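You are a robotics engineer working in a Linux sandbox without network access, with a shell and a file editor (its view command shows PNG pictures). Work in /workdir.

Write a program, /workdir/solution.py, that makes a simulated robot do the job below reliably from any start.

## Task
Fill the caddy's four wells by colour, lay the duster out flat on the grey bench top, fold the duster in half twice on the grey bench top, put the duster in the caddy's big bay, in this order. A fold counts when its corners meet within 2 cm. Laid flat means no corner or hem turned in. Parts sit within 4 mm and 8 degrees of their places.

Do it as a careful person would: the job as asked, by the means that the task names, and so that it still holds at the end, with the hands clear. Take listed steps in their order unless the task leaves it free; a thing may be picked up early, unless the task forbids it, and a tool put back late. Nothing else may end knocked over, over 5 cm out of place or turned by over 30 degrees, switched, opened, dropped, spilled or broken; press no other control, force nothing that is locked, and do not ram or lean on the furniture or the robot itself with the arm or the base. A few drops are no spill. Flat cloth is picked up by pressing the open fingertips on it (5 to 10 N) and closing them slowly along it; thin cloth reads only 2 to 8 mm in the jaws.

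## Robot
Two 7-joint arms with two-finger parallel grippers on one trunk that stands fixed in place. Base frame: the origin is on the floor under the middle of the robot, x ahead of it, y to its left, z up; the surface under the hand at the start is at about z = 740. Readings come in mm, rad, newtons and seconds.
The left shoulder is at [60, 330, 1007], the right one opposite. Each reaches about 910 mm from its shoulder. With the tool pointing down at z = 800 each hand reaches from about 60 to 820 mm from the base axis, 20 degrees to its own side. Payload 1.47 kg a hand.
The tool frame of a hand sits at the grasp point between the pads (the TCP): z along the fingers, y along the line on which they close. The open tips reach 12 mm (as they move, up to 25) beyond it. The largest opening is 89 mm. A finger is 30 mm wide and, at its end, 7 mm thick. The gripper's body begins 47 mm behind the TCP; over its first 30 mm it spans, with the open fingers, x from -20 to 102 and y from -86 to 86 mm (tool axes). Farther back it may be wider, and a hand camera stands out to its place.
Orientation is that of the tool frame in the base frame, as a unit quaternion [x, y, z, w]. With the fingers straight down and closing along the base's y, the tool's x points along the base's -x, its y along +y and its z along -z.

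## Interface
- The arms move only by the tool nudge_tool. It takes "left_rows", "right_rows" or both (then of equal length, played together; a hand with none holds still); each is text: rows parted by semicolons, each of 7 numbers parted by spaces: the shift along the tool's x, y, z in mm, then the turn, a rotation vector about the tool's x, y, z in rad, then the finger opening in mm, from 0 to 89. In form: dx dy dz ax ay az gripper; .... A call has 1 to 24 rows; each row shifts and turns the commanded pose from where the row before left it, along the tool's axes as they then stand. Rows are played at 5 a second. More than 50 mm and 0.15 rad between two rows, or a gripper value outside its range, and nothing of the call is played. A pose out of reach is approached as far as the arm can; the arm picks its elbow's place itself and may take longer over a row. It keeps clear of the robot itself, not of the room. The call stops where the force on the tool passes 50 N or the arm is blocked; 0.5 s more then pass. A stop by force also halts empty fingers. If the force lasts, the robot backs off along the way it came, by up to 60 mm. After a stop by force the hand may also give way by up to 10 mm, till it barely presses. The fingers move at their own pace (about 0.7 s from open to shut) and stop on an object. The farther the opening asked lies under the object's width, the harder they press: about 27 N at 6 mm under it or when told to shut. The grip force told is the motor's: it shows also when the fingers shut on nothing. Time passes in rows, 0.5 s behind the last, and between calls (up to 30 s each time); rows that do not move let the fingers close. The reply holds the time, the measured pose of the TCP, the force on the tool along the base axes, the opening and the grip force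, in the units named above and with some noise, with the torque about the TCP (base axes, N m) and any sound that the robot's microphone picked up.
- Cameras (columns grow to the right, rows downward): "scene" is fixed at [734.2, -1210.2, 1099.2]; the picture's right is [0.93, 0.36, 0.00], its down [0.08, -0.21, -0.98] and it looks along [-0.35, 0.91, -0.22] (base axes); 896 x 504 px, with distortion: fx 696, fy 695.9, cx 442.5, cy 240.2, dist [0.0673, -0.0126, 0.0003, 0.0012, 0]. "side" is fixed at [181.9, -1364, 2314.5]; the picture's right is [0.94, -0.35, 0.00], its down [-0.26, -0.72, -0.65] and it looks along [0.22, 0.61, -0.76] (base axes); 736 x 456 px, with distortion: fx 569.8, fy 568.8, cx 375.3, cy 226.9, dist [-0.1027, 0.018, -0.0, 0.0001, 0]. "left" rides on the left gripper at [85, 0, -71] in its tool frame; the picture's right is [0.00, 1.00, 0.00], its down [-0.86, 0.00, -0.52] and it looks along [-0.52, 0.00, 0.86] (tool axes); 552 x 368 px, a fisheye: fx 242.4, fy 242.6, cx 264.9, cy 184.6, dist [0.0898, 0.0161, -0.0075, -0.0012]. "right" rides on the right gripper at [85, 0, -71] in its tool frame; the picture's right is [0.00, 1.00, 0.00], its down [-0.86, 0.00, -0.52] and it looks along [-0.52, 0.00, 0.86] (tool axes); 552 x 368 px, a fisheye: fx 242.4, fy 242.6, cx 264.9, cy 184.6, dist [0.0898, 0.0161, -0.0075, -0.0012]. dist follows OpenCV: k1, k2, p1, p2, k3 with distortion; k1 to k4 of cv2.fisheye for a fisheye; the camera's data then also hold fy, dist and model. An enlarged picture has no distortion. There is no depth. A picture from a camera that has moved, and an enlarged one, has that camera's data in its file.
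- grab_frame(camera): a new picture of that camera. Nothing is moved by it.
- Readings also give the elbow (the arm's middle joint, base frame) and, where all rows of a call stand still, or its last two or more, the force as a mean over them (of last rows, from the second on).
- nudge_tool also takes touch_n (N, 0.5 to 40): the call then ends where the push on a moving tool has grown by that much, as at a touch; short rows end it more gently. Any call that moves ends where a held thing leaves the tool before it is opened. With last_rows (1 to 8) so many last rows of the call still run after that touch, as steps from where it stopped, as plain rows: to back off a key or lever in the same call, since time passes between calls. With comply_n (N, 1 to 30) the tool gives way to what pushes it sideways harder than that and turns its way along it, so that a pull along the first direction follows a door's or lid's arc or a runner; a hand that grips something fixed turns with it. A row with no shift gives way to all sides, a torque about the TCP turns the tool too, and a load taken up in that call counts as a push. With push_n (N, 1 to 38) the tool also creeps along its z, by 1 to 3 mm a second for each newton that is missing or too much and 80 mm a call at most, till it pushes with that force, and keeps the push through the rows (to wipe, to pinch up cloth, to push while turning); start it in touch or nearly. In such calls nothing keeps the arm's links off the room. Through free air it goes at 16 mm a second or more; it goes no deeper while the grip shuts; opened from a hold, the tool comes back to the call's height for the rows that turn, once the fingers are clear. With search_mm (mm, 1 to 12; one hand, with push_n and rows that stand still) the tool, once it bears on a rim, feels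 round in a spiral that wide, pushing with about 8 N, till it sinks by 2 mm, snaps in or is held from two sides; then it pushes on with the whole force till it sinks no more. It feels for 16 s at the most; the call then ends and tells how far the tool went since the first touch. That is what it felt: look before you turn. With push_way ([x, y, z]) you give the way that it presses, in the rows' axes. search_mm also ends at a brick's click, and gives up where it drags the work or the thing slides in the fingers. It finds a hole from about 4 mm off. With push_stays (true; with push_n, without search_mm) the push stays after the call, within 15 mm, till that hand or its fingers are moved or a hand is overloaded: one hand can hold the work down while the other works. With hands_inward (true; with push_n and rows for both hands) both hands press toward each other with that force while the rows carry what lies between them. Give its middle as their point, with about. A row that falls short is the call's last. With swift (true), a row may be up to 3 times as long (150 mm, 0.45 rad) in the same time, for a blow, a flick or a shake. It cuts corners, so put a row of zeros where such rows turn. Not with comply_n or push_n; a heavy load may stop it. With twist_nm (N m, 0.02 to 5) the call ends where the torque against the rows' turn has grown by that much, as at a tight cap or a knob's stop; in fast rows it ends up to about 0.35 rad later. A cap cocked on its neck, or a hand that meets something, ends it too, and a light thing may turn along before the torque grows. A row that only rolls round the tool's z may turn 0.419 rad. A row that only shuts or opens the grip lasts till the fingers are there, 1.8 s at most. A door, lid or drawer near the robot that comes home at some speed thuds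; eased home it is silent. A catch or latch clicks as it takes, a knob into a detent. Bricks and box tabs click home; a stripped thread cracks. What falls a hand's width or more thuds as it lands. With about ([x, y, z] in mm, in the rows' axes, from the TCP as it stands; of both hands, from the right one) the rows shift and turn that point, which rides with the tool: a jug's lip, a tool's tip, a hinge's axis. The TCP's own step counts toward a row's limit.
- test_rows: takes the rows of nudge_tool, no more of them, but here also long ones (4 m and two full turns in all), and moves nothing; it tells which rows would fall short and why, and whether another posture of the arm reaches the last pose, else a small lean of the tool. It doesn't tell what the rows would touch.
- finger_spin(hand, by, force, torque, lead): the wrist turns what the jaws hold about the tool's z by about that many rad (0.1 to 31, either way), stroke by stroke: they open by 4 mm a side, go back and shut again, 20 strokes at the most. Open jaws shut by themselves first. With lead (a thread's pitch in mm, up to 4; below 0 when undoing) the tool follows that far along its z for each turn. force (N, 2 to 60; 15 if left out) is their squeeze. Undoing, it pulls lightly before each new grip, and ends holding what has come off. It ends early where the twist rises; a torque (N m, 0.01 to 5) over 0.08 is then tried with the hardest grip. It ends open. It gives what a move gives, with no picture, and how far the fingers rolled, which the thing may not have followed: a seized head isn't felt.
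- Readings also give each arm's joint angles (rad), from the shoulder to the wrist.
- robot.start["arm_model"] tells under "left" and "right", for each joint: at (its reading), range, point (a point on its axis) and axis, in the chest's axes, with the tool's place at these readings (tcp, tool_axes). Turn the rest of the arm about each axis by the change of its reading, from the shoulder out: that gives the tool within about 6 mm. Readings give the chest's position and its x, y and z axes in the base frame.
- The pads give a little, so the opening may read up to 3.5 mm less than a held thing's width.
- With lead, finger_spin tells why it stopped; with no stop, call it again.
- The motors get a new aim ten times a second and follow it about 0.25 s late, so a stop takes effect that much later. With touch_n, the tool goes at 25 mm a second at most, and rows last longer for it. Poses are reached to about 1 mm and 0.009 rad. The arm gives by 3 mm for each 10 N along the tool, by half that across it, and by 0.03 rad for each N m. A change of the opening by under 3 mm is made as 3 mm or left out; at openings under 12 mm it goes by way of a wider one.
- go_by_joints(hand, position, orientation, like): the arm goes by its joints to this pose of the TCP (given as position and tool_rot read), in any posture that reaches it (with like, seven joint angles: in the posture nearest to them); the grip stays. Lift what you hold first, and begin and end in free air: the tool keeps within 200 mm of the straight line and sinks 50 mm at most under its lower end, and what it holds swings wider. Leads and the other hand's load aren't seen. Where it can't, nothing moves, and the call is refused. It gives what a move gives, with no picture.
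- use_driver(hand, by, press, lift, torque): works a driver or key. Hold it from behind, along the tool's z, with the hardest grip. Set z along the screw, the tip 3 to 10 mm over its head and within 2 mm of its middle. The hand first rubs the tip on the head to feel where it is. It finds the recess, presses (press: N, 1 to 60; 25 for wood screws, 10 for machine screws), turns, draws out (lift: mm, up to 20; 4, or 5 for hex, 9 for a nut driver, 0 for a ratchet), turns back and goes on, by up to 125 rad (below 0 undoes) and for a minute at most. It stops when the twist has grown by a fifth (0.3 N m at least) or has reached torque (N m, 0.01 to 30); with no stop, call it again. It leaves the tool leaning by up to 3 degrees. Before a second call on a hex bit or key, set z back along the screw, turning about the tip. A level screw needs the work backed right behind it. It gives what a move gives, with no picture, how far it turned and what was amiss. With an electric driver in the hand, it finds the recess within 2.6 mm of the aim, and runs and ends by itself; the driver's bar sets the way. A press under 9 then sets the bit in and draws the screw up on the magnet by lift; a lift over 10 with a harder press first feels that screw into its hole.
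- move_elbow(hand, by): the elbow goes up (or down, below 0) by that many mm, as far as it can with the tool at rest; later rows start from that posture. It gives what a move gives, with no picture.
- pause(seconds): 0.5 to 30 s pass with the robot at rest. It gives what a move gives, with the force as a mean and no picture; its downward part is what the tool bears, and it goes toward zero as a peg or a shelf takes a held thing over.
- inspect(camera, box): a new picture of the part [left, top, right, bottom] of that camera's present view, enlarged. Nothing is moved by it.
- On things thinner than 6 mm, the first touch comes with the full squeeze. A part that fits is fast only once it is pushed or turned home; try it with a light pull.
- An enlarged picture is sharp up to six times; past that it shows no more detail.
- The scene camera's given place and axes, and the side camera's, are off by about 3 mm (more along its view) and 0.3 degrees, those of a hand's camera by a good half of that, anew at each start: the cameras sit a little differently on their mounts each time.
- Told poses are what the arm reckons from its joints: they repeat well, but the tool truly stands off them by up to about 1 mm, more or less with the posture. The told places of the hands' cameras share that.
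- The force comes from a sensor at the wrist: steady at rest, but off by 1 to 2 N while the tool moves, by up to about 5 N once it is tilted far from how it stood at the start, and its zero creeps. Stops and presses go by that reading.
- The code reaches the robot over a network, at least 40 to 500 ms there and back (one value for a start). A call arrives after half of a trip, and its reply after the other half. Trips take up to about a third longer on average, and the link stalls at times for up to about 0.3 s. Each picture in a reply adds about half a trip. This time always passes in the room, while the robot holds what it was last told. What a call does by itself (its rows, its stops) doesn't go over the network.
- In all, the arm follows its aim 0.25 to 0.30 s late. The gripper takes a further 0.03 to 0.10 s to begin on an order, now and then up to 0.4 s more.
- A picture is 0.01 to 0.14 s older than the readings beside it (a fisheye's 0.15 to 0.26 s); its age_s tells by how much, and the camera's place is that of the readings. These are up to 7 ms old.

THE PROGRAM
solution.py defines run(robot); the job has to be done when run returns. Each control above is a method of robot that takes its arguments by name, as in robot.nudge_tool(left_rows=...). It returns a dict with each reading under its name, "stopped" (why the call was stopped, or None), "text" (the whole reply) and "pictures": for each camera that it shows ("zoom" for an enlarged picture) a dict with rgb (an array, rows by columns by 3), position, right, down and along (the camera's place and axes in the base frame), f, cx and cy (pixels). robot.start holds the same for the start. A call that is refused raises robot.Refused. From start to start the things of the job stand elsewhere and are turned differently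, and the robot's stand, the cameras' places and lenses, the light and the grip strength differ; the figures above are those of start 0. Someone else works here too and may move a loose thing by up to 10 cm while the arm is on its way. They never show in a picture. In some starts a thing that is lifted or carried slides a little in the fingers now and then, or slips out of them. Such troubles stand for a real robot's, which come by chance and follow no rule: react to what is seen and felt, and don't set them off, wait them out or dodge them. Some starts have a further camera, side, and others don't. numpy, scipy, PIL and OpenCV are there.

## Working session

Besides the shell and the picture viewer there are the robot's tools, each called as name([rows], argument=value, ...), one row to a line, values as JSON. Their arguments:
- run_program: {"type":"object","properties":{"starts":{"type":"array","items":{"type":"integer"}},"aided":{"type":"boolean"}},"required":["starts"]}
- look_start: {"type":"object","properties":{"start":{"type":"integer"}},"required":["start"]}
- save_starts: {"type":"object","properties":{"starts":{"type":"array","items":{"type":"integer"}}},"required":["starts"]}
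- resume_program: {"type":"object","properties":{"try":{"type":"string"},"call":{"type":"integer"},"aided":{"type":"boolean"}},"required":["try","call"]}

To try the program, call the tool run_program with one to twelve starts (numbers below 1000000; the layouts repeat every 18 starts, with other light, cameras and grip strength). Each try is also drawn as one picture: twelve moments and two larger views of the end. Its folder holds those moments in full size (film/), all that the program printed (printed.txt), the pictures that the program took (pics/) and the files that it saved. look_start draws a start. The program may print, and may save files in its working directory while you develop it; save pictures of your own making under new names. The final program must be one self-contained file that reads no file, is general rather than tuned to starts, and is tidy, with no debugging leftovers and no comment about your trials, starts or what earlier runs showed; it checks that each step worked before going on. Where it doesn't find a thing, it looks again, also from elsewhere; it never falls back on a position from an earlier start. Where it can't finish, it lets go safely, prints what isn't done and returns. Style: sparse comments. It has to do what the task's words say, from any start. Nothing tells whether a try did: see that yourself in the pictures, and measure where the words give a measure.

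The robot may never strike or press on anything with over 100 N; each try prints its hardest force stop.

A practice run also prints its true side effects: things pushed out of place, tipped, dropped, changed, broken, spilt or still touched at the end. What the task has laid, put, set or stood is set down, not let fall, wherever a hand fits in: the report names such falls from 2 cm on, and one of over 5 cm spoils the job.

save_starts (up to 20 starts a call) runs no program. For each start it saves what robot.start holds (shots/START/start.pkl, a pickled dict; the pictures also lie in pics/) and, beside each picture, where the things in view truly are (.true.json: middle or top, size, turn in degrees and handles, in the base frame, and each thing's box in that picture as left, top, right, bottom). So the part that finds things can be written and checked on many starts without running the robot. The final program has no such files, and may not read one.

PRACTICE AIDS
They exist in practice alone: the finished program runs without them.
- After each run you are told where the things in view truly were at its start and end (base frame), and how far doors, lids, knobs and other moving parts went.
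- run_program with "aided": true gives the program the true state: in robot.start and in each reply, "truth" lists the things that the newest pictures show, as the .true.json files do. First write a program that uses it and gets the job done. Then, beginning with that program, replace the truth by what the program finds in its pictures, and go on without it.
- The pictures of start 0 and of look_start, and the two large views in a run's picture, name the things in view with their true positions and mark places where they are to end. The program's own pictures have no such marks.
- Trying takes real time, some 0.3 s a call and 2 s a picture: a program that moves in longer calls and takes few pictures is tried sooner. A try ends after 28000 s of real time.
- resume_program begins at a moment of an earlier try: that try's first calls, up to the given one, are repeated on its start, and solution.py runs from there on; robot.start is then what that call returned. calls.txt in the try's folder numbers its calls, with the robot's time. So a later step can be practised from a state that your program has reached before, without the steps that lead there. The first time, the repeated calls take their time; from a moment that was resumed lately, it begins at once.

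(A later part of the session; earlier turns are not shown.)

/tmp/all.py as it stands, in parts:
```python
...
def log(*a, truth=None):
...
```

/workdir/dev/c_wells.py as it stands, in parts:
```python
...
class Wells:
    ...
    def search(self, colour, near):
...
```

run_program(starts=[51,52,53,54,55,56,57,58,59,60,61,62], aided=true)

```text
start 51: the program ran to its end; ended at 1020 s after 449 calls; force stops 0; side effects: none; picture: runs/055_start51/film.png
truly, at the start (base frame, mm): screen spray middle [488.0, -541.0, 800.0], turned 26.0 degrees; swab tube middle [562.0, -182.0, 789.0], turned -115.0 degrees; dust brush middle [593.0, -109.0, 790.0], turned -73.0 degrees; polish jar middle [537.0, -101.0, 768.0], turned 7.0 degrees; duster middle [681.0, 301.0, 763.0], its own corners [[687.0, 413.0, 745.0], [737.0, 333.0, 745.0], [617.0, 189.0, 741.0], [641.0, 355.0, 741.0]], 25% lying open; grey bench top top [785.0, 20.0, 740.0], turned -90.0 degrees; caddy's big bay top [638.0, -325.0, 744.0], turned -90.0 degrees; cleaning caddy middle [670.0, -325.0, 755.0], turned -90.0 degrees
truly, at the end (base frame, mm): screen spray middle [767.0, -254.0, 804.0], turned 52.0 degrees; swab tube middle [766.0, -302.0, 793.0], turned -132.0 degrees; dust brush middle [768.0, -342.0, 794.0], turned -116.0 degrees; polish jar middle [767.0, -393.0, 772.0], turned 32.0 degrees; duster middle [578.0, 143.0, 760.0], its own corners [[502.0, 154.0, 770.0], [592.0, 95.0, 741.0], [561.0, 130.0, 741.0], [511.0, 160.0, 759.0]], 17% lying open; grey bench top top [785.0, 20.0, 740.0], turned -90.0 degrees; caddy's big bay top [638.0, -325.0, 744.0], turned -90.0 degrees
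Stopped: time. Not done: laying the duster out flat, the first fold, the second fold, putting the duster in the big bay.

start 52: the program ran to its end; ended at 1049 s after 470 calls; force stops 0; side effects: none; picture: runs/055_start52/film.png
truly, at the start (base frame, mm): screen spray middle [348.0, -315.0, 800.0], turned 95.0 degrees; swab tube middle [496.0, -69.0, 789.0], turned 11.0 degrees; dust brush middle [363.0, -176.0, 790.0], turned -58.0 degrees; polish jar middle [427.0, -51.0, 768.0], turned -177.0 degrees; duster middle [421.0, 231.0, 761.0], its own corners [[440.0, 339.0, 750.0], [478.0, 246.0, 743.0], [315.0, 158.0, 741.0], [378.0, 278.0, 741.0]], 21% lying open; grey bench top top [635.0, 20.0, 740.0], turned -90.0 degrees; caddy's big bay top [488.0, -325.0, 744.0], turned -90.0 degrees; cleaning caddy middle [520.0, -325.0, 755.0], turned -90.0 degrees
truly, at the end (base frame, mm): screen spray middle [617.0, -253.0, 804.0], turned 2.0 degrees; swab tube middle [617.0, -301.0, 793.0], turned -19.0 degrees; dust brush middle [618.0, -342.0, 794.0], turned -154.0 degrees; polish jar middle [617.0, -392.0, 772.0], turned 167.0 degrees; duster middle [715.0, 111.0, 748.0], its own corners [[741.0, -45.0, 747.0], [729.0, -34.0, 759.0], [624.0, 217.0, 748.0], [644.0, 166.0, 741.0]], 36% lying open; grey bench top top [635.0, 20.0, 740.0], turned -90.0 degrees; caddy's big bay top [488.0, -325.0, 744.0], turned -90.0 degrees; scrap tray middle [475.0, -698.0, 752.0], turned 0.0 degrees; new port board middle [418.0, -835.0, 757.0], turned -90.0 degrees; cleaning caddy middle [520.0, -325.0, 755.0], turned -90.0 degrees
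Stopped: time. Not done: laying the duster out flat, the first fold, the second fold, putting the duster in the big bay.

start 53: the program ran to its end; ended at 819 s after 351 calls; force stops 0; side effects: none; picture: runs/055_start53/film.png
truly, at the start (base frame, mm): screen spray middle [500.0, -417.0, 800.0], turned -86.0 degrees; swab tube middle [454.0, -198.0, 789.0], turned 37.0 degrees; dust brush middle [428.0, -71.0, 790.0], turned -52.0 degrees; polish jar middle [522.0, 6.0, 768.0], turned -8.0 degrees; duster middle [565.0, 372.0, 761.0], its own corners [[534.0, 457.0, 742.0], [608.0, 423.0, 745.0], [517.0, 247.0, 741.0], [519.0, 424.0, 742.0]], 25% lying open; grey bench top top [735.0, 70.0, 740.0], turned -90.0 degrees; caddy's big bay top [588.0, -275.0, 744.0], turned -90.0 degrees; cleaning caddy middle [620.0, -275.0, 755.0], turned -90.0 degrees
truly, at the end (base frame, mm): screen spray middle [717.0, -202.0, 804.0], turned -76.0 degrees; swab tube middle [718.0, -251.0, 793.0], turned 19.0 degrees; dust brush middle [718.0, -292.0, 794.0], turned -88.0 degrees; polish jar middle [718.0, -342.0, 772.0], turned -44.0 degrees; duster middle [578.0, -283.0, 750.0], its own corners [[510.0, -355.0, 758.0], [516.0, -351.0, 746.0], [511.0, -349.0, 747.0], [514.0, -345.0, 757.0]], 26% lying open; grey bench top top [735.0, 70.0, 740.0], turned -90.0 degrees; caddy's big bay top [588.0, -275.0, 744.0], turned -90.0 degrees; scrap tray middle [575.0, -648.0, 752.0], turned 0.0 degrees; new port board middle [518.0, -785.0, 757.0], turned -90.0 degrees

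start 54: the program ran to its end; ended at 1005 s after 438 calls; force stops 0; side effects: none; picture: runs/055_start54/film.png
truly, at the start (base frame, mm): screen spray middle [337.0, -456.0, 800.0], turned 122.0 degrees; swab tube middle [368.0, -121.0, 789.0], turned -180.0 degrees; dust brush middle [317.0, -123.0, 790.0], turned -99.0 degrees; polish jar middle [344.0, -540.0, 768.0], turned 64.0 degrees; duster middle [518.0, 184.0, 758.0], its own corners [[518.0, 269.0, 756.0], [561.0, 202.0, 741.0], [414.0, 86.0, 741.0], [501.0, 249.0, 751.0]], 25% lying open; grey bench top top [635.0, -30.0, 740.0], turned -90.0 degrees; caddy's big bay top [488.0, -375.0, 744.0], turned -90.0 degrees; scrap tray middle [475.0, -748.0, 752.0], turned 0.0 degrees; new port board middle [418.0, -885.0, 757.0], turned -90.0 degrees; spares board middle [475.0, -885.0, 748.0], turned -90.0 degrees; fresh battery middle [501.0, -885.0, 757.0], turned -90.0 degrees
truly, at the end (base frame, mm): screen spray middle [617.0, -303.0, 804.0], turned -135.0 degrees; swab tube middle [616.0, -352.0, 793.0], turned 146.0 degrees; dust brush middle [617.0, -392.0, 794.0], turned -99.0 degrees; polish jar middle [618.0, -443.0, 772.0], turned 20.0 degrees; duster middle [584.0, 88.0, 742.0], its own corners [[734.0, -53.0, 746.0], [732.0, 232.0, 741.0], [439.0, 238.0, 741.0], [453.0, -43.0, 761.0]], 97% lying open; grey bench top top [635.0, -30.0, 740.0], turned -90.0 degrees; caddy's big bay top [488.0, -375.0, 744.0], turned -90.0 degrees; scrap tray middle [475.0, -748.0, 752.0], turned 0.0 degrees; cleaning caddy middle [520.0, -375.0, 755.0], turned -90.0 degrees
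Stopped: time. Not done: laying the duster out flat, the first fold, the second fold, putting the duster in the big bay.

start 55: the program ran to its end; ended at 1070 s after 450 calls; force stops 0; side effects: none; picture: runs/055_start55/film.png
truly, at the start (base frame, mm): screen spray middle [566.0, 109.0, 800.0], turned -114.0 degrees; swab tube middle [375.0, -103.0, 789.0], turned 167.0 degrees; dust brush middle [388.0, 96.0, 790.0], turned -101.0 degrees; polish jar middle [462.0, -364.0, 768.0], turned -142.0 degrees; duster middle [506.0, 381.0, 758.0], its own corners [[535.0, 467.0, 741.0], [573.0, 402.0, 748.0], [392.0, 319.0, 741.0], [487.0, 444.0, 741.0]], 24% lying open; grey bench top top [685.0, 170.0, 740.0], turned -90.0 degrees; caddy's big bay top [538.0, -175.0, 744.0], turned -90.0 degrees; cleaning caddy middle [570.0, -175.0, 755.0], turned -90.0 degrees
truly, at the end (base frame, mm): screen spray middle [667.0, -103.0, 804.0], turned -155.0 degrees; swab tube middle [667.0, -152.0, 793.0], turned 131.0 degrees; dust brush middle [667.0, -193.0, 794.0], turned -153.0 degrees; polish jar middle [668.0, -242.0, 772.0], turned -137.0 degrees; duster middle [518.0, 56.0, 747.0], its own corners [[611.0, -1.0, 751.0], [436.0, -31.0, 741.0], [614.0, -1.0, 741.0], [602.0, -4.0, 752.0]], 32% lying open; grey bench top top [685.0, 170.0, 740.0], turned -90.0 degrees; caddy's big bay top [539.0, -175.0, 744.0], turned -90.0 degrees; new port board middle [468.0, -685.0, 757.0], turned -90.0 degrees; scrap tray middle [525.0, -548.0, 752.0], turned 0.0 degrees; spares board middle [525.0, -685.0, 748.0], turned -90.0 degrees; fresh battery middle [551.0, -685.0, 757.0], turned -90.0 degrees
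Stopped: time. Not done: laying the duster out flat, the first fold, the second fold, putting the duster in the big bay.

start 56: the program ran to its end; ended at 509 s after 244 calls; force stops 0; side effects: none; picture: runs/055_start56/film.png
truly, at the start (base frame, mm): screen spray middle [371.0, -402.0, 800.0], turned -107.0 degrees; swab tube middle [371.0, -26.0, 789.0], turned 13.0 degrees; dust brush middle [448.0, -37.0, 790.0], turned -114.0 degrees; polish jar middle [354.0, 47.0, 768.0], turned 89.0 degrees; duster middle [443.0, 373.0, 760.0], its own corners [[432.0, 479.0, 741.0], [487.0, 405.0, 748.0], [377.0, 259.0, 741.0], [414.0, 422.0, 743.0]], 24% lying open; grey bench top top [635.0, 120.0, 740.0], turned -90.0 degrees; caddy's big bay top [488.0, -225.0, 744.0], turned -90.0 degrees; cleaning caddy middle [520.0, -225.0, 755.0], turned -90.0 degrees
truly, at the end (base frame, mm): screen spray middle [616.0, -153.0, 804.0], turned -13.0 degrees; swab tube middle [616.0, -202.0, 793.0], turned -33.0 degrees; dust brush middle [618.0, -242.0, 794.0], turned -126.0 degrees; polish jar middle [617.0, -292.0, 772.0], turned 7.0 degrees; duster middle [477.0, -230.0, 748.0], its own corners [[409.0, -302.0, 754.0], [409.0, -303.0, 748.0], [410.0, -300.0, 747.0], [407.0, -289.0, 745.0]], 24% lying open; grey bench top top [635.0, 120.0, 740.0], turned -90.0 degrees; caddy's big bay top [488.0, -225.0, 744.0], turned -90.0 degrees; scrap tray middle [475.0, -598.0, 752.0], turned 0.0 degrees; new port board middle [418.0, -735.0, 757.0], turned -90.0 degrees; fresh battery middle [501.0, -735.0, 757.0], turned -90.0 degrees; spares board middle [475.0, -735.0, 748.0], turned -90.0 degrees

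start 57: the program ran to its end; ended at 1016 s after 434 calls; force stops 0; side effects: none; picture: runs/055_start57/film.png
truly, at the start (base frame, mm): screen spray middle [540.0, -475.0, 800.0], turned -111.0 degrees; swab tube middle [541.0, -168.0, 789.0], turned 96.0 degrees; dust brush middle [439.0, -160.0, 790.0], turned -111.0 degrees; polish jar middle [446.0, -286.0, 768.0], turned -95.0 degrees; duster middle [620.0, 327.0, 763.0], its own corners [[626.0, 426.0, 746.0], [672.0, 351.0, 743.0], [528.0, 239.0, 741.0], [592.0, 375.0, 781.0]], 17% lying open; grey bench top top [735.0, 20.0, 740.0], turned -90.0 degrees; caddy's big bay top [588.0, -325.0, 744.0], turned -90.0 degrees; cleaning caddy middle [620.0, -325.0, 755.0], turned -90.0 degrees
truly, at the end (base frame, mm): screen spray middle [717.0, -254.0, 804.0], turned -94.0 degrees; swab tube middle [716.0, -301.0, 793.0], turned 79.0 degrees; dust brush middle [718.0, -341.0, 794.0], turned -136.0 degrees; polish jar middle [718.0, -392.0, 772.0], turned -86.0 degrees; duster middle [589.0, 74.0, 742.0], its own corners [[727.0, 233.0, 741.0], [721.0, -40.0, 741.0], [463.0, -88.0, 742.0], [433.0, 200.0, 741.0]], 95% lying open; grey bench top top [735.0, 20.0, 740.0], turned -90.0 degrees; caddy's big bay top [588.0, -325.0, 744.0], turned -90.0 degrees; scrap tray middle [575.0, -698.0, 752.0], turned 0.0 degrees
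Stopped: time. Not done: laying the duster out flat, the first fold, the second fold, putting the duster in the big bay.

start 58: the program ran to its end; ended at 1095 s after 420 calls; force stops 0; side effects: none; picture: runs/055_start58/film.png
truly, at the start (base frame, mm): screen spray middle [446.0, -302.0, 800.0], turned 163.0 degrees; swab tube middle [599.0, -120.0, 789.0], turned -100.0 degrees; dust brush middle [576.0, -69.0, 790.0], turned -128.0 degrees; polish jar middle [436.0, -18.0, 768.0], turned -1.0 degrees; duster middle [532.0, 388.0, 763.0], its own corners [[545.0, 486.0, 741.0], [590.0, 412.0, 742.0], [426.0, 300.0, 741.0], [521.0, 433.0, 797.0]], 18% lying open; grey bench top top [735.0, 70.0, 740.0], turned -90.0 degrees; caddy's big bay top [588.0, -275.0, 744.0], turned -90.0 degrees; cleaning caddy middle [620.0, -275.0, 755.0], turned -90.0 degrees
truly, at the end (base frame, mm): screen spray middle [718.0, -205.0, 804.0], turned 158.0 degrees; swab tube middle [718.0, -252.0, 793.0], turned -122.0 degrees; dust brush middle [718.0, -292.0, 794.0], turned -65.0 degrees; polish jar middle [716.0, -344.0, 772.0], turned -39.0 degrees; duster middle [491.0, 80.0, 739.0], its own corners [[638.0, 19.0, 741.0], [635.0, 9.0, 743.0], [364.0, 7.0, 706.0], [369.0, 9.0, 709.0]], 47% lying open; grey bench top top [735.0, 70.0, 740.0], turned -90.0 degrees; caddy's big bay top [589.0, -276.0, 744.0], turned -90.0 degrees; scrap tray middle [575.0, -648.0, 752.0], turned 0.0 degrees; new port board middle [518.0, -785.0, 757.0], turned -90.0 degrees
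Stopped: time. Not done: laying the duster out flat, the first fold, the second fold, putting the duster in the big bay.

start 59: the program ran to its end; ended at 489 s after 235 calls; force stops 0; side effects: none; picture: runs/055_start59/film.png
truly, at the start (base frame, mm): screen spray middle [431.0, -284.0, 800.0], turned -145.0 degrees; swab tube middle [548.0, -404.0, 789.0], turned -22.0 degrees; dust brush middle [455.0, -135.0, 790.0], turned -103.0 degrees; polish jar middle [532.0, -22.0, 768.0], turned 9.0 degrees; duster middle [590.0, 300.0, 760.0], its own corners [[593.0, 408.0, 741.0], [645.0, 334.0, 745.0], [521.0, 185.0, 741.0], [557.0, 359.0, 742.0]], 25% lying open; grey bench top top [735.0, 120.0, 740.0], turned -90.0 degrees; caddy's big bay top [588.0, -225.0, 744.0], turned -90.0 degrees; cleaning caddy middle [620.0, -225.0, 755.0], turned -90.0 degrees; scrap tray middle [575.0, -598.0, 752.0], turned 0.0 degrees
truly, at the end (base frame, mm): screen spray middle [717.0, -153.0, 804.0], turned -152.0 degrees; swab tube middle [718.0, -201.0, 793.0], turned -12.0 degrees; dust brush middle [718.0, -242.0, 794.0], turned -109.0 degrees; polish jar middle [717.0, -292.0, 772.0], turned -24.0 degrees; duster middle [576.0, -232.0, 748.0], its own corners [[506.0, -303.0, 745.0], [506.0, -291.0, 752.0], [506.0, -303.0, 748.0], [505.0, -303.0, 747.0]], 26% lying open; grey bench top top [735.0, 120.0, 740.0], turned -90.0 degrees; caddy's big bay top [588.0, -225.0, 744.0], turned -90.0 degrees; scrap tray middle [575.0, -598.0, 752.0], turned 0.0 degrees; new port board middle [518.0, -735.0, 757.0], turned -90.0 degrees

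start 60: the program ran to its end; ended at 1124 s after 505 calls; force stops 0; side effects: none; picture: runs/055_start60/film.png
truly, at the start (base frame, mm): screen spray middle [516.0, -205.0, 800.0], turned -105.0 degrees; swab tube middle [574.0, -26.0, 789.0], turned -76.0 degrees; dust brush middle [637.0, -53.0, 790.0], turned -124.0 degrees; polish jar middle [535.0, -364.0, 768.0], turned -99.0 degrees; duster middle [666.0, 370.0, 761.0], its own corners [[684.0, 479.0, 748.0], [723.0, 392.0, 744.0], [567.0, 286.0, 741.0], [638.0, 406.0, 786.0]], 18% lying open; grey bench top top [835.0, 70.0, 740.0], turned -90.0 degrees; caddy's big bay top [688.0, -275.0, 744.0], turned -90.0 degrees
truly, at the end (base frame, mm): screen spray middle [818.0, -204.0, 804.0], turned -121.0 degrees; swab tube middle [817.0, -251.0, 793.0], turned -106.0 degrees; dust brush middle [817.0, -291.0, 794.0], turned -109.0 degrees; polish jar middle [818.0, -342.0, 772.0], turned -95.0 degrees; duster middle [677.0, 168.0, 758.0], its own corners [[647.0, 229.0, 742.0], [684.0, 130.0, 741.0], [685.0, 101.0, 741.0], [656.0, 183.0, 786.0]], 18% lying open; grey bench top top [835.0, 70.0, 740.0], turned -90.0 degrees; caddy's big bay top [688.0, -275.0, 744.0], turned -90.0 degrees
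Stopped: time. Not done: laying the duster out flat, the first fold, the second fold, putting the duster in the big bay.

start 61: the program ran to its end; ended at 1025 s after 474 calls; force stops 0; side effects: none; picture: runs/055_start61/film.png
truly, at the start (base frame, mm): screen spray middle [628.0, 29.0, 800.0], turned 25.0 degrees; swab tube middle [576.0, -433.0, 789.0], turned 50.0 degrees; dust brush middle [552.0, -155.0, 790.0], turned -71.0 degrees; polish jar middle [645.0, -368.0, 768.0], turned -102.0 degrees; duster middle [699.0, 365.0, 761.0], its own corners [[726.0, 457.0, 741.0], [766.0, 386.0, 745.0], [592.0, 283.0, 741.0], [672.0, 417.0, 741.0]], 23% lying open; grey bench top top [835.0, 120.0, 740.0], turned -90.0 degrees; caddy's big bay top [688.0, -225.0, 744.0], turned -90.0 degrees; cleaning caddy middle [720.0, -225.0, 755.0], turned -90.0 degrees
truly, at the end (base frame, mm): screen spray middle [818.0, -154.0, 804.0], turned -8.0 degrees; swab tube middle [818.0, -201.0, 793.0], turned 60.0 degrees; dust brush middle [817.0, -243.0, 794.0], turned -91.0 degrees; polish jar middle [817.0, -293.0, 772.0], turned -29.0 degrees; duster middle [787.0, 143.0, 747.0], its own corners [[670.0, 177.0, 744.0], [732.0, 303.0, 760.0], [704.0, 43.0, 760.0], [814.0, -12.0, 760.0]], 47% lying open; grey bench top top [835.0, 120.0, 740.0], turned -90.0 degrees; caddy's big bay top [688.0, -225.0, 744.0], turned -90.0 degrees
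Stopped: time. Not done: laying the duster out flat, the first fold, the second fold, putting the duster in the big bay.

start 62: the program ran to its end; ended at 1024 s after 380 calls; force stops 0; side effects: none; picture: runs/055_start62/film.png
truly, at the start (base frame, mm): screen spray middle [492.0, -357.0, 800.0], turned 153.0 degrees; swab tube middle [437.0, 70.0, 789.0], turned -46.0 degrees; dust brush middle [427.0, -100.0, 790.0], turned -77.0 degrees; polish jar middle [513.0, 111.0, 768.0], turned -4.0 degrees; duster middle [623.0, 407.0, 763.0], its own corners [[648.0, 505.0, 745.0], [681.0, 422.0, 743.0], [524.0, 328.0, 741.0], [613.0, 468.0, 742.0]], 23% lying open; grey bench top top [735.0, 170.0, 740.0], turned -90.0 degrees; caddy's big bay top [588.0, -175.0, 744.0], turned -90.0 degrees; cleaning caddy middle [620.0, -175.0, 755.0], turned -90.0 degrees
truly, at the end (base frame, mm): screen spray middle [718.0, -102.0, 804.0], turned 156.0 degrees; swab tube middle [718.0, -152.0, 793.0], turned -93.0 degrees; dust brush middle [718.0, -192.0, 794.0], turned -108.0 degrees; polish jar middle [718.0, -242.0, 772.0], turned -48.0 degrees; duster middle [587.0, 137.0, 742.0], its own corners [[452.0, -23.0, 741.0], [728.0, 19.0, 741.0], [725.0, 297.0, 742.0], [431.0, 272.0, 741.0]], 99% lying open; grey bench top top [735.0, 170.0, 740.0], turned -90.0 degrees; caddy's big bay top [589.0, -175.0, 744.0], turned -90.0 degrees; new port board middle [518.0, -685.0, 757.0], turned -90.0 degrees; scrap tray middle [575.0, -548.0, 752.0], turned 0.0 degrees; spares board middle [575.0, -685.0, 748.0], turned -90.0 degrees; fresh battery middle [601.0, -685.0, 757.0], turned -90.0 degrees
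Stopped: time. Not done: laying the duster out flat, the first fold, the second fold, putting the duster in the big bay.
```

```bash
cd /workdir; cat > dev/seq.py <<'E'
import sys,glob,re
for d in sorted(glob.glob('/workdir/runs/%s_start*'%sys.argv[1]),key=lambda s:int(s.split('start')[-1])):
    out=[]
    for l in open(d+'/log.txt'):
        t=re.match(r'\[(\d+) (\d+)s',l)
        if not t: continue
        if 'wells done' in l: out.append('W@%s'%t[2])
        elif '>> ' in l:
            w=l.split('>> ')[1].strip()
            if w.startswith('hem'): out.append('h' if float(w[4:])<3 else 's')
            elif w=='unfurl': out.append('U')
            elif w=='FLAT': out.append('FLAT@%s'%t[2])
            else: out.append({'fold_first':'F1','fold_second':'F2','stow':'ST'}.get(w,w)+':'+t[1])
        elif '] size' in l:
            m=re.search(r'size (\S+) (\S+) (\S+) \((.*?)\)',l); s=[int(v) for v in m[4].split()]
            v='[%.0f %.0f %s|%s]'%(float(m[1]),float(m[2]),m[3][1:],s[1] if s[2]>100 else s[5])
            if v!=out[-1]: out.append(v)
        elif 'carry failed' in l: out.append('x')
        elif 'SUCCESS' in l: out.append('OK@%s'%t[2])
        elif '   !' in l and re.search('leant|thud|stopped in.*(blocked|limit)',l): out.append('!'+t[1])
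    print(d.split('start')[-1],' '.join(out))
E
python3 dev/seq.py 055
```

```text
51 W@137 U U U h s FLAT@539 F1:264 [149 298 .99|14] F2:271 [150 296 .96|14] F2:278 [149 276 .97|14] U U h h FLAT@897 F1:410 [148 298 .99|5] F2:417 [149 294 .98|5] F2:424 [149 287 .97|5] F2:431 [150 269 .96|9] h x out of time:447
52 W@131 U h x U U U U U U U !375 U U out of time:468
53 W@134 U U U h s s s s s FLAT@672 F1:306 [148 305 .96|22] F2:313 [149 304 .96|22] F2:323 [152 153 .97|15] ST:331 [152 153 .98|15] ST:348 [151 151 .98|14] OK@816
54 W@165 U h s s FLAT@395 F1:208 [148 301 .97|17] F2:215 [148 296 .98|17] F2:222 [148 289 .96|17] F2:229 [147 282 .96|17] F2:236 [147 259 .98|17] U !259 h h s s s s s s s s out of time:436
55 W@142 U U U U U h h h s s s s s s FLAT@976 F1:429 [149 300 .98|16] F2:437 [149 297 .98|17] F2:447 [162 206 .79|181] out of time:449
56 W@129 U U h FLAT@364 F1:198 [151 305 .97|13] F2:205 [150 302 .98|13] F2:215 [152 152 .98|20] ST:224 [151 153 .98|20] ST:241 [150 152 .98|16] OK@505
57 W@169 U h h s U U U U U h s s out of time:432
58 W@159 U h FLAT@342 F1:172 [148 300 .98|9] F2:179 [149 292 .98|9] F2:186 [147 284 .96|14] F2:193 [148 256 .98|9] U h s s x U h s s h s FLAT@996 F1:396 [148 299 .97|11] F2:403 [149 296 .97|11] F2:410 [147 288 .96|12] F2:417 [147 265 .97|11] out of time:419
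59 W@129 U s s FLAT@340 F1:189 [148 298 .99|6] F2:196 [150 300 .97|6] F2:206 [150 151 .98|16] ST:215 [150 151 .98|18] ST:232 [149 149 .99|14] OK@486
60 W@136 U U h h h h h U U U h U out of time:504
61 W@140 U h s FLAT@335 F1:193 [148 297 .99|8] F2:200 [154 297 .94|9] F2:207 [151 296 .96|8] F2:217 [149 152 .98|12] ST:225 [150 151 .99|11] ST:232 [151 151 .99|12] ST:249 [164 167 .91|38] U U U U U U U out of time:473
62 W@155 U h s s s s s s s s s s s s s s s s s s out of time:379
```

```bash
cd /workdir/dev; wc -l *.py | tail -40; cat a_core.py
```

```text
    45 m7.py
    18 mont.py
   403 old_e_cloth13.py
     7 pk.py
    18 q.py
    22 rows.py
    21 seq.py
    17 side.py
    31 t1.py
    22 t10.py
    28 t11.py
    28 t12.py
    15 t13.py
    17 t14.py
    11 t15.py
     9 t16.py
    14 t17.py
    29 t18.py
    35 t19.py
    15 t2.py
     8 t3.py
    21 t4.py
    17 t5.py
    21 t6.py
     8 t7.py
    42 t8.py
    25 t9.py
    15 t_kin.py
    14 util.py
    21 wsum.py
    20 x0.py
    61 x1.py
    29 x2.py
    33 x3.py
    64 x4.py
    28 x5.py
    27 x6.py
    41 x7.py
    16 x8.py
  4079 total
"""Fills the caddy's wells by colour, lays the duster out, folds it twice and puts it in the big bay."""
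import itertools
import math

import cv2
import numpy as np
from scipy import ndimage, optimize
from scipy.spatial.transform import Rotation as Rot

HANDS = ('left', 'right')
SIDE = {'left': 1, 'right': -1}
BENCH = 740.0
UP = np.array([0.0, 0.0, 1.0])
FINGERTIP = np.array([0.0, 0.0, 26.0])


class GiveUp(Exception):
    pass


# ---------------------------------------------------------------- geometry

def vec(*a):
    return np.array(a, float)


def at(xy, height):
    return vec(xy[0], xy[1], BENCH + height)


def norm(v):
    return float(np.linalg.norm(v))


def unit(v):
    return np.asarray(v, float) / (norm(v) + 1e-12)


def way(deg):
    return vec(math.cos(math.radians(deg)), math.sin(math.radians(deg)))


def heading(v):
    return math.degrees(math.atan2(v[1], v[0]))


def wrap(deg, near=0.0, period=360.0):
    return (deg - near + period / 2) % period - period / 2 + near


def perp(v):
    return vec(-v[1], v[0])


def turn(axis, deg):
    return cv2.Rodrigues(unit(axis) * math.radians(deg))[0]


def rotvec(R):
    return Rot.from_matrix(R).as_rotvec()


def tool(yaw, lean=0.0, toward=None):
    """Fingers down with the camera side at the heading yaw, then leant so that they point toward a heading."""
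    d = way(yaw if toward is None else toward)
    return turn(vec(d[1], -d[0], 0), lean) @ turn(UP, yaw) @ np.diag([1.0, -1.0, -1.0])


def onto(a, b):
    """The shortest turn that takes one direction onto another."""
    return turn(np.cross(a, b), math.degrees(math.atan2(norm(np.cross(a, b)), a @ b)))


def yaw_of(R):
    return heading(onto(R[:, 2], -UP) @ R[:, 0])


class Chain:
    """Kinematics of one arm, from the robot's own arm model."""

    def __init__(self, model, chest, axes):
        A = np.array(axes, float).T
        self.at = np.array(model['at'])
        self.lo, self.hi = np.array(model['range']).T
        self.points = np.array(model['point']) @ A.T + chest
        self.axes = np.array([unit(a) for a in np.array(model['axis']) @ A.T])
        self.tcp = A @ model['tcp'] + chest
        self.R = Rot.from_matrix(A @ np.array(model['tool_axes']).T).as_matrix()
        self.K = [np.cross(np.eye(3), a) for a in self.axes]
        self.shoulder = self.points[0]
        self.span = self.longest()

    def forward(self, q):
        M, t = np.eye(3), np.zeros(3)
        P, W = np.empty((7, 3)), np.empty((7, 3))
        for i, d in enumerate(q - self.at):
            P[i], W[i] = M @ self.points[i] + t, M @ self.axes[i]
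            M = M @ (np.eye(3) + math.sin(d) * self.K[i] + (1 - math.cos(d)) * self.K[i] @ self.K[i])
            t = P[i] - M @ self.points[i]
        return M @ self.tcp + t, M @ self.R, P, W

    def longest(self):
        P = self.points
        back = self.R.T @ (P[5] - self.tcp)
        self.wrist_back, self.wrist_side = -back[2], norm(back[:2])
        return norm(P[3] - P[0]) + norm(P[5] - P[3])

    def spare(self, p, R):
        """How many mm of reach the arm has left at this pose."""
        d = p - self.wrist_back * R[:, 2] - self.shoulder
        along = d @ R[:, 2]
        return self.span - math.hypot(along, norm(d - along * R[:, 2]) - self.wrist_side)

    def solve(self, p, R):
        """Joint angles with the elbow up, or None."""
        q = vec(heading(p - self.shoulder) * math.pi / 180 * np.sign(self.axes[0][2]), 0.3, 0, 2.0, 0, 0.6, 0)
        lo, hi = self.lo + 0.1, self.hi - 0.1
        weights = vec(1, 1, 0.2, 1, 0.5, 1, 1)
        for _ in range(120):
            c, C, P, W = self.forward(q)
            e = np.r_[p - c, 250 * rotvec(R @ C.T)]
            if norm(e) < 0.5:
                return q
            J = np.vstack([np.cross(W, c - P).T, 250 * W.T]) * weights
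            dq = weights * (J.T @ np.linalg.solve(J @ J.T + 40 * np.eye(6), e * min(1, 90 / norm(e))))
            q = np.clip(q + dq * min(1, 0.3 / (np.abs(dq).max() + 1e-9)), lo, hi)
        return None

    def bones(self, p, R):
        """Points along the forearm, the wrist and the gripper's body at a pose."""
        q = self.solve(p, R)
        if q is None:
            return None
        P = self.forward(q)[2]
        line = [P[3], P[4], P[5], p - self.wrist_back * R[:, 2], p - 70 * R[:, 2]]
        return np.vstack([np.linspace(a, b, 8) for a, b in zip(line, line[1:])] + [p + R @ (55, 0, -75)])


# ---------------------------------------------------------------- pictures

def project(cam, P):
    P = np.asarray(P, float) - cam['position']
    x, y, z = P @ cam['right'], P @ cam['down'], P @ cam['along']
    if cam.get('model') == 'fisheye':
        r = np.hypot(x, y) + 1e-9
        t = np.arctan2(r, z)
        k = cam['dist']
        s = np.minimum(t, 1.5)
        s = t * (1 + s * s * (k[0] + s * s * (k[1] + s * s * (k[2] + s * s * k[3])))) / r
    else:
        s = 1 / np.maximum(z, 1e-3)
    return np.stack([cam['f'] * x * s + cam['cx'], cam.get('fy', cam['f']) * y * s + cam['cy']], -1)


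def rays(cam, uv):
    uv = np.asarray(uv, float)
    x, y = (uv[..., 0] - cam['cx']) / cam['f'], (uv[..., 1] - cam['cy']) / cam.get('fy', cam['f'])
    z = np.ones_like(x)
    if cam.get('model') == 'fisheye':
        r = np.hypot(x, y) + 1e-9
        t = np.linspace(0, 1.5, 300)
        k = cam['dist']
        t = np.interp(r, t * (1 + t * t * (k[0] + t * t * (k[1] + t * t * (k[2] + t * t * k[3])))), t)
        x, y, z = x * np.sin(t) / r, y * np.sin(t) / r, np.cos(t)
    return x[..., None] * cam['right'] + y[..., None] * cam['down'] + z[..., None] * cam['along']


def on_level(cam, uv, height):
    d = rays(cam, uv)
    reach = (BENCH + height - cam['position'][2]) / np.minimum(d[..., 2], -1e-3)
    return (cam['position'] + d * reach[..., None])[..., :2]


def sample(pic, colour, points):
    """How much of a colour shows at these points."""
    return ndimage.map_coordinates(pic['masks'][colour].astype(float), project(pic, points).T[::-1], order=1)


class Plan:
    """A level grid over the bench: rows run along x, columns along y."""

    def __init__(self, middle, half, cell, height):
        half = np.broadcast_to(half, 2)
        self.origin, self.cell = np.asarray(middle[:2], float) - half, cell
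        self.shape = tuple(int(2 * h / cell) + 1 for h in half)
        self.xy = self.origin + cell * np.stack(np.indices(self.shape), -1)
        self.points = np.dstack([self.xy, np.full(self.shape, BENCH + height)])

    def take(self, cam, image):
        uv = project(cam, self.points).astype(np.float32)
        return cv2.remap(image.astype(np.float32), uv[..., 0], uv[..., 1], cv2.INTER_LINEAR)

    def read(self, image, xy):
        ij = (np.asarray(xy, float) - self.origin) / self.cell
        return ndimage.map_coordinates(image.astype(np.float32), np.moveaxis(ij, -1, 0), order=1)


HUES = {'red': (-16, 9, 0.42), 'orange': (8, 29, 0.48), 'yellow': (41, 64, 0.45), 'green': (100, 165, 0.15),
        'blue': (186, 211, 0.36), 'navy': (211, 240, 0.3)}


def grey_of(pic):
    """The colour that the bench's grey has in a wide picture."""
    px = pic['rgb'].reshape(-1, 3).astype(float)
    px = px[(px.min(1) > 0.8 * px.max(1)) & (px.max(1) > 70)]
    level = px.sum(1)
    return np.median(px[level >= np.percentile(level, 40)], 0)


def sort_colours(pic, grey):
    rgb = cv2.GaussianBlur(pic['rgb'].astype(np.float32), (0, 0), 0.6) / grey.astype(np.float32)
    hue, sat, val = cv2.split(cv2.cvtColor(rgb, cv2.COLOR_RGB2HSV))
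    hue = np.where(hue > 300, hue - 360, hue)
    pic['masks'] = {name: (hue >= a) & (hue < b) & (sat > s) & (val > 0.14) for name, (a, b, s) in HUES.items()}
    pic['masks']['dark'] = (val < 0.48) & (sat < 0.33) & ~pic['masks']['green']
    pic['masks']['pale'] = (val > 0.48) & (sat < 0.16)
    pic['hsv'] = hue, sat, val
    return pic


# ---------------------------------------------------------------- the robot

class Rig:
    """Motion and pictures in base coordinates."""

    def __init__(self, robot):
        self.robot = robot
        start = self.now = robot.start
        self.chain = {h: Chain(start['arm_model'][h], np.array(start['chest position']), start['chest axes'])
                      for h in HANDS}
        self.opening = {h: 89.0 for h in HANDS}
        self.grey, self.mount, self.first = {}, {}, {}
        for h in HANDS:
            pic = dict(start['pictures'][h])
            p, R = self.pose(h)
            self.grey[h] = grey_of(pic)
            self.mount[h] = [R.T @ (pic['position'] - p)] + [R.T @ pic[k] for k in ('right', 'down', 'along')]
            self.first[h] = sort_colours(pic, self.grey[h])

    def pose(self, h):
        return np.array(self.now[h + '_position'], float), Rot.from_quat(self.now[h + '_tool_rot']).as_matrix()

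    def width(self, h):
        return self.now[h + '_width']

    def force(self, h):
        return np.array(self.now.get(h + '_mean force', self.now[h + '_contact_force']), float)

    def nudge(self, paths, **options):
        """Plays rows of (place, axes, opening) for each hand. Returns why it stopped, if it did."""
        count = len(next(iter(paths.values())))
        last = {h: self.pose(h) for h in paths}
        for first in range(0, count, 24):
            rows = {}
            for h, path in paths.items():
                text = []
                for p, R, opening in path[first:first + 24]:
                    shift, spin = last[h][1].T @ (p - last[h][0]), rotvec(last[h][1].T @ R)
                    text.append('%.2f %.2f %.2f %.4f %.4f %.4f %.1f' % (*shift, *spin, opening))
                    last[h], self.opening[h] = (p, R), opening
                rows[h + '_rows'] = ';'.join(text)
            self.now = self.robot.nudge_tool(**rows, **options)
            if self.now['stopped']:
                return self.now['stopped']
        return None

    def move(self, legs, step=40.0, rest=1, **options):
        """Straight legs for one hand or both. A leg ends at (place, axes, opening); None keeps a value."""
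        legs = {h: v if isinstance(v, list) else [v] for h, v in legs.items()}
        here = {h: (*self.pose(h), self.opening[h]) for h in legs}
        paths = {h: [] for h in legs}
        for k in range(len(next(iter(legs.values())))):
            there = {h: tuple(old if new is None else new for new, old in itertools.zip_longest(legs[h][k], here[h]))
                     for h in legs}
            spin = {h: rotvec(here[h][1].T @ there[h][1]) for h in legs}
            n = max(math.ceil(max(norm(there[h][0] - here[h][0]) / step, norm(spin[h]) / 0.14, 1)) for h in legs)
            for h in legs:
                paths[h] += [(here[h][0] + (there[h][0] - here[h][0]) * i / n,
                              here[h][1] @ cv2.Rodrigues(spin[h] * i / n)[0], there[h][2]) for i in range(1, n + 1)]
            here = there
        return self.nudge({h: paths[h] + [here[h]] * rest for h in legs}, **options)

    def trim(self, h, p, R, within=0.35):
        for _ in range(3):
            q, Q = self.pose(h)
            if norm(q - p) < within and norm(rotvec(Q.T @ R)) < 0.005:
                break
            self.move({h: (p, R)})

    def set_fingers(self, **openings):
        return self.nudge({h: [(*self.pose(h), w)] * 2 for h, w in openings.items()})

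    def swing(self, h, p, R):
        """Goes through free air into an elbow-up posture."""
        q = self.chain[h].solve(p, R)
        like = {} if q is None else {'like': q.tolist()}
        try:
            self.now = self.robot.go_by_joints(hand=h, position=p.tolist(),
                                               orientation=Rot.from_matrix(R).as_quat().tolist(), **like)
        except self.robot.Refused:
            return False
        return True

    def straighten(self, *hands):
        """Brings a free arm whose joints have wandered back into the elbow-up posture."""
        for h in hands:
            p, R = self.pose(h)
            q = self.chain[h].solve(p, R)
            if q is not None and np.abs(q - self.now[h + '_joint angles']).max() > 0.6:
                log('straighten', h, self.now[h + '_joint angles'], q.tolist())
                self.swing(h, p, R)

    def raise_elbows(self):
        for h in HANDS:
            elbow = self.now[h + '_elbow'] - self.chain[h].shoulder
            if elbow[2] < 90 or SIDE[h] * elbow[1] > 115:
                self.now = self.robot.move_elbow(hand=h, by=150)
                log('elbow', h, elbow, self.now[h + '_elbow'] - self.chain[h].shoulder)

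    @staticmethod
    def parked(h):
        return at((480, 400) if h == 'left' else (330, -540), 330), tool(0, 18), 89

    def legs_to(self, h, p, R, opening=None):
        """Two legs to a pose, which turn the hand the way round that its wrist can go."""
        (q, Q), shoulder = self.pose(h), self.chain[h].shoulder
        spin = wrap(yaw_of(R), heading(p - shoulder)) - wrap(yaw_of(Q), heading(q - shoulder))
        halfway = turn(UP, spin / 2) @ Q
        halfway = halfway @ cv2.Rodrigues(rotvec(halfway.T @ turn(UP, -spin / 2) @ R) / 2)[0]
        return [((p + q) / 2, halfway, opening), (p, R)]

    def park(self, h):
        p, R, _ = self.parked(h)
        if norm(self.pose(h)[0] - p) > 30 and not (h == 'left' and self.swing(h, p, R)):
            self.move({h: self.legs_to(h, p, R)}, step=48, rest=0)

    def part_hands(self):
        """Where one hand stands behind the other, parks the nearer one."""
        left, right = (self.pose(h)[0] for h in HANDS)
        if left[1] - right[1] < 130:
            self.park(HANDS[int(right[0] < left[0])])

    def make_way(self, h):
        """Parks the other hand."""
        self.park(HANDS[h == 'left'])

    def within_reach(self, h, p, R):
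        """The place, drawn toward the shoulder as far as the arm needs."""
        chain = self.chain[h]
        while chain.spare(p, R) < 20:
            p = p + 10 * unit(chain.shoulder - p) * (1, 1, 0)
        return p

    def fingertips(self, h, xy, height, yaw, lean=0.0, tilt=np.eye(3)):
        """The pose with the closed fingertips at this place, leant outward as far as the reach needs."""
        chain = self.chain[h]
        d = unit(xy - chain.shoulder[:2])
        if abs(d @ way(yaw)) > 0.8:
            d = way(yaw) * np.sign(d @ way(yaw))
        for more in range(0, 60, 2):
            R = turn(vec(d[1], -d[0], 0), more) @ tilt @ tool(yaw, lean)
            p = at(xy, height + 14 * abs(R[2, 0]) + 8 * abs(R[2, 1])) - R @ FINGERTIP
            if chain.spare(p, R) > 17:
                break
        return p, R

    def camera(self, h):
        p, R = self.pose(h)
        place, right, down, along = self.mount[h]
        return dict(self.first[h], position=p + R @ place, right=R @ right, down=R @ down, along=R @ along)

    def over(self, h, xy, height, R):
        """Where the tool has to be for its camera to stand over a place."""
        return at(xy - (R @ self.mount[h][0])[:2], height)

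    def picture(self, h):
        return sort_colours(dict(self.robot.grab_frame(camera=h)['pictures'][h]), self.grey[h])

    def close_up(self, h, points):
        """An enlarged picture that takes in these points."""
        cam = self.camera(h)
        size = np.array(cam['rgb'].shape[1::-1])
        uv = project(cam, np.reshape(points, (-1, 3)))
        lo = np.clip(uv.min(0), 0, size - 40)
        hi = np.clip(uv.max(0), lo + 40, size)
        reply = self.robot.inspect(camera=h, box=[int(v) for v in (*lo, *hi)])
        return sort_colours(dict(reply['pictures']['zoom']), self.grey[h])


def disc(xy, radius, *heights):
    return np.array([at(xy + radius * way(a), z) for z in heights for a in range(0, 360, 30)])
```

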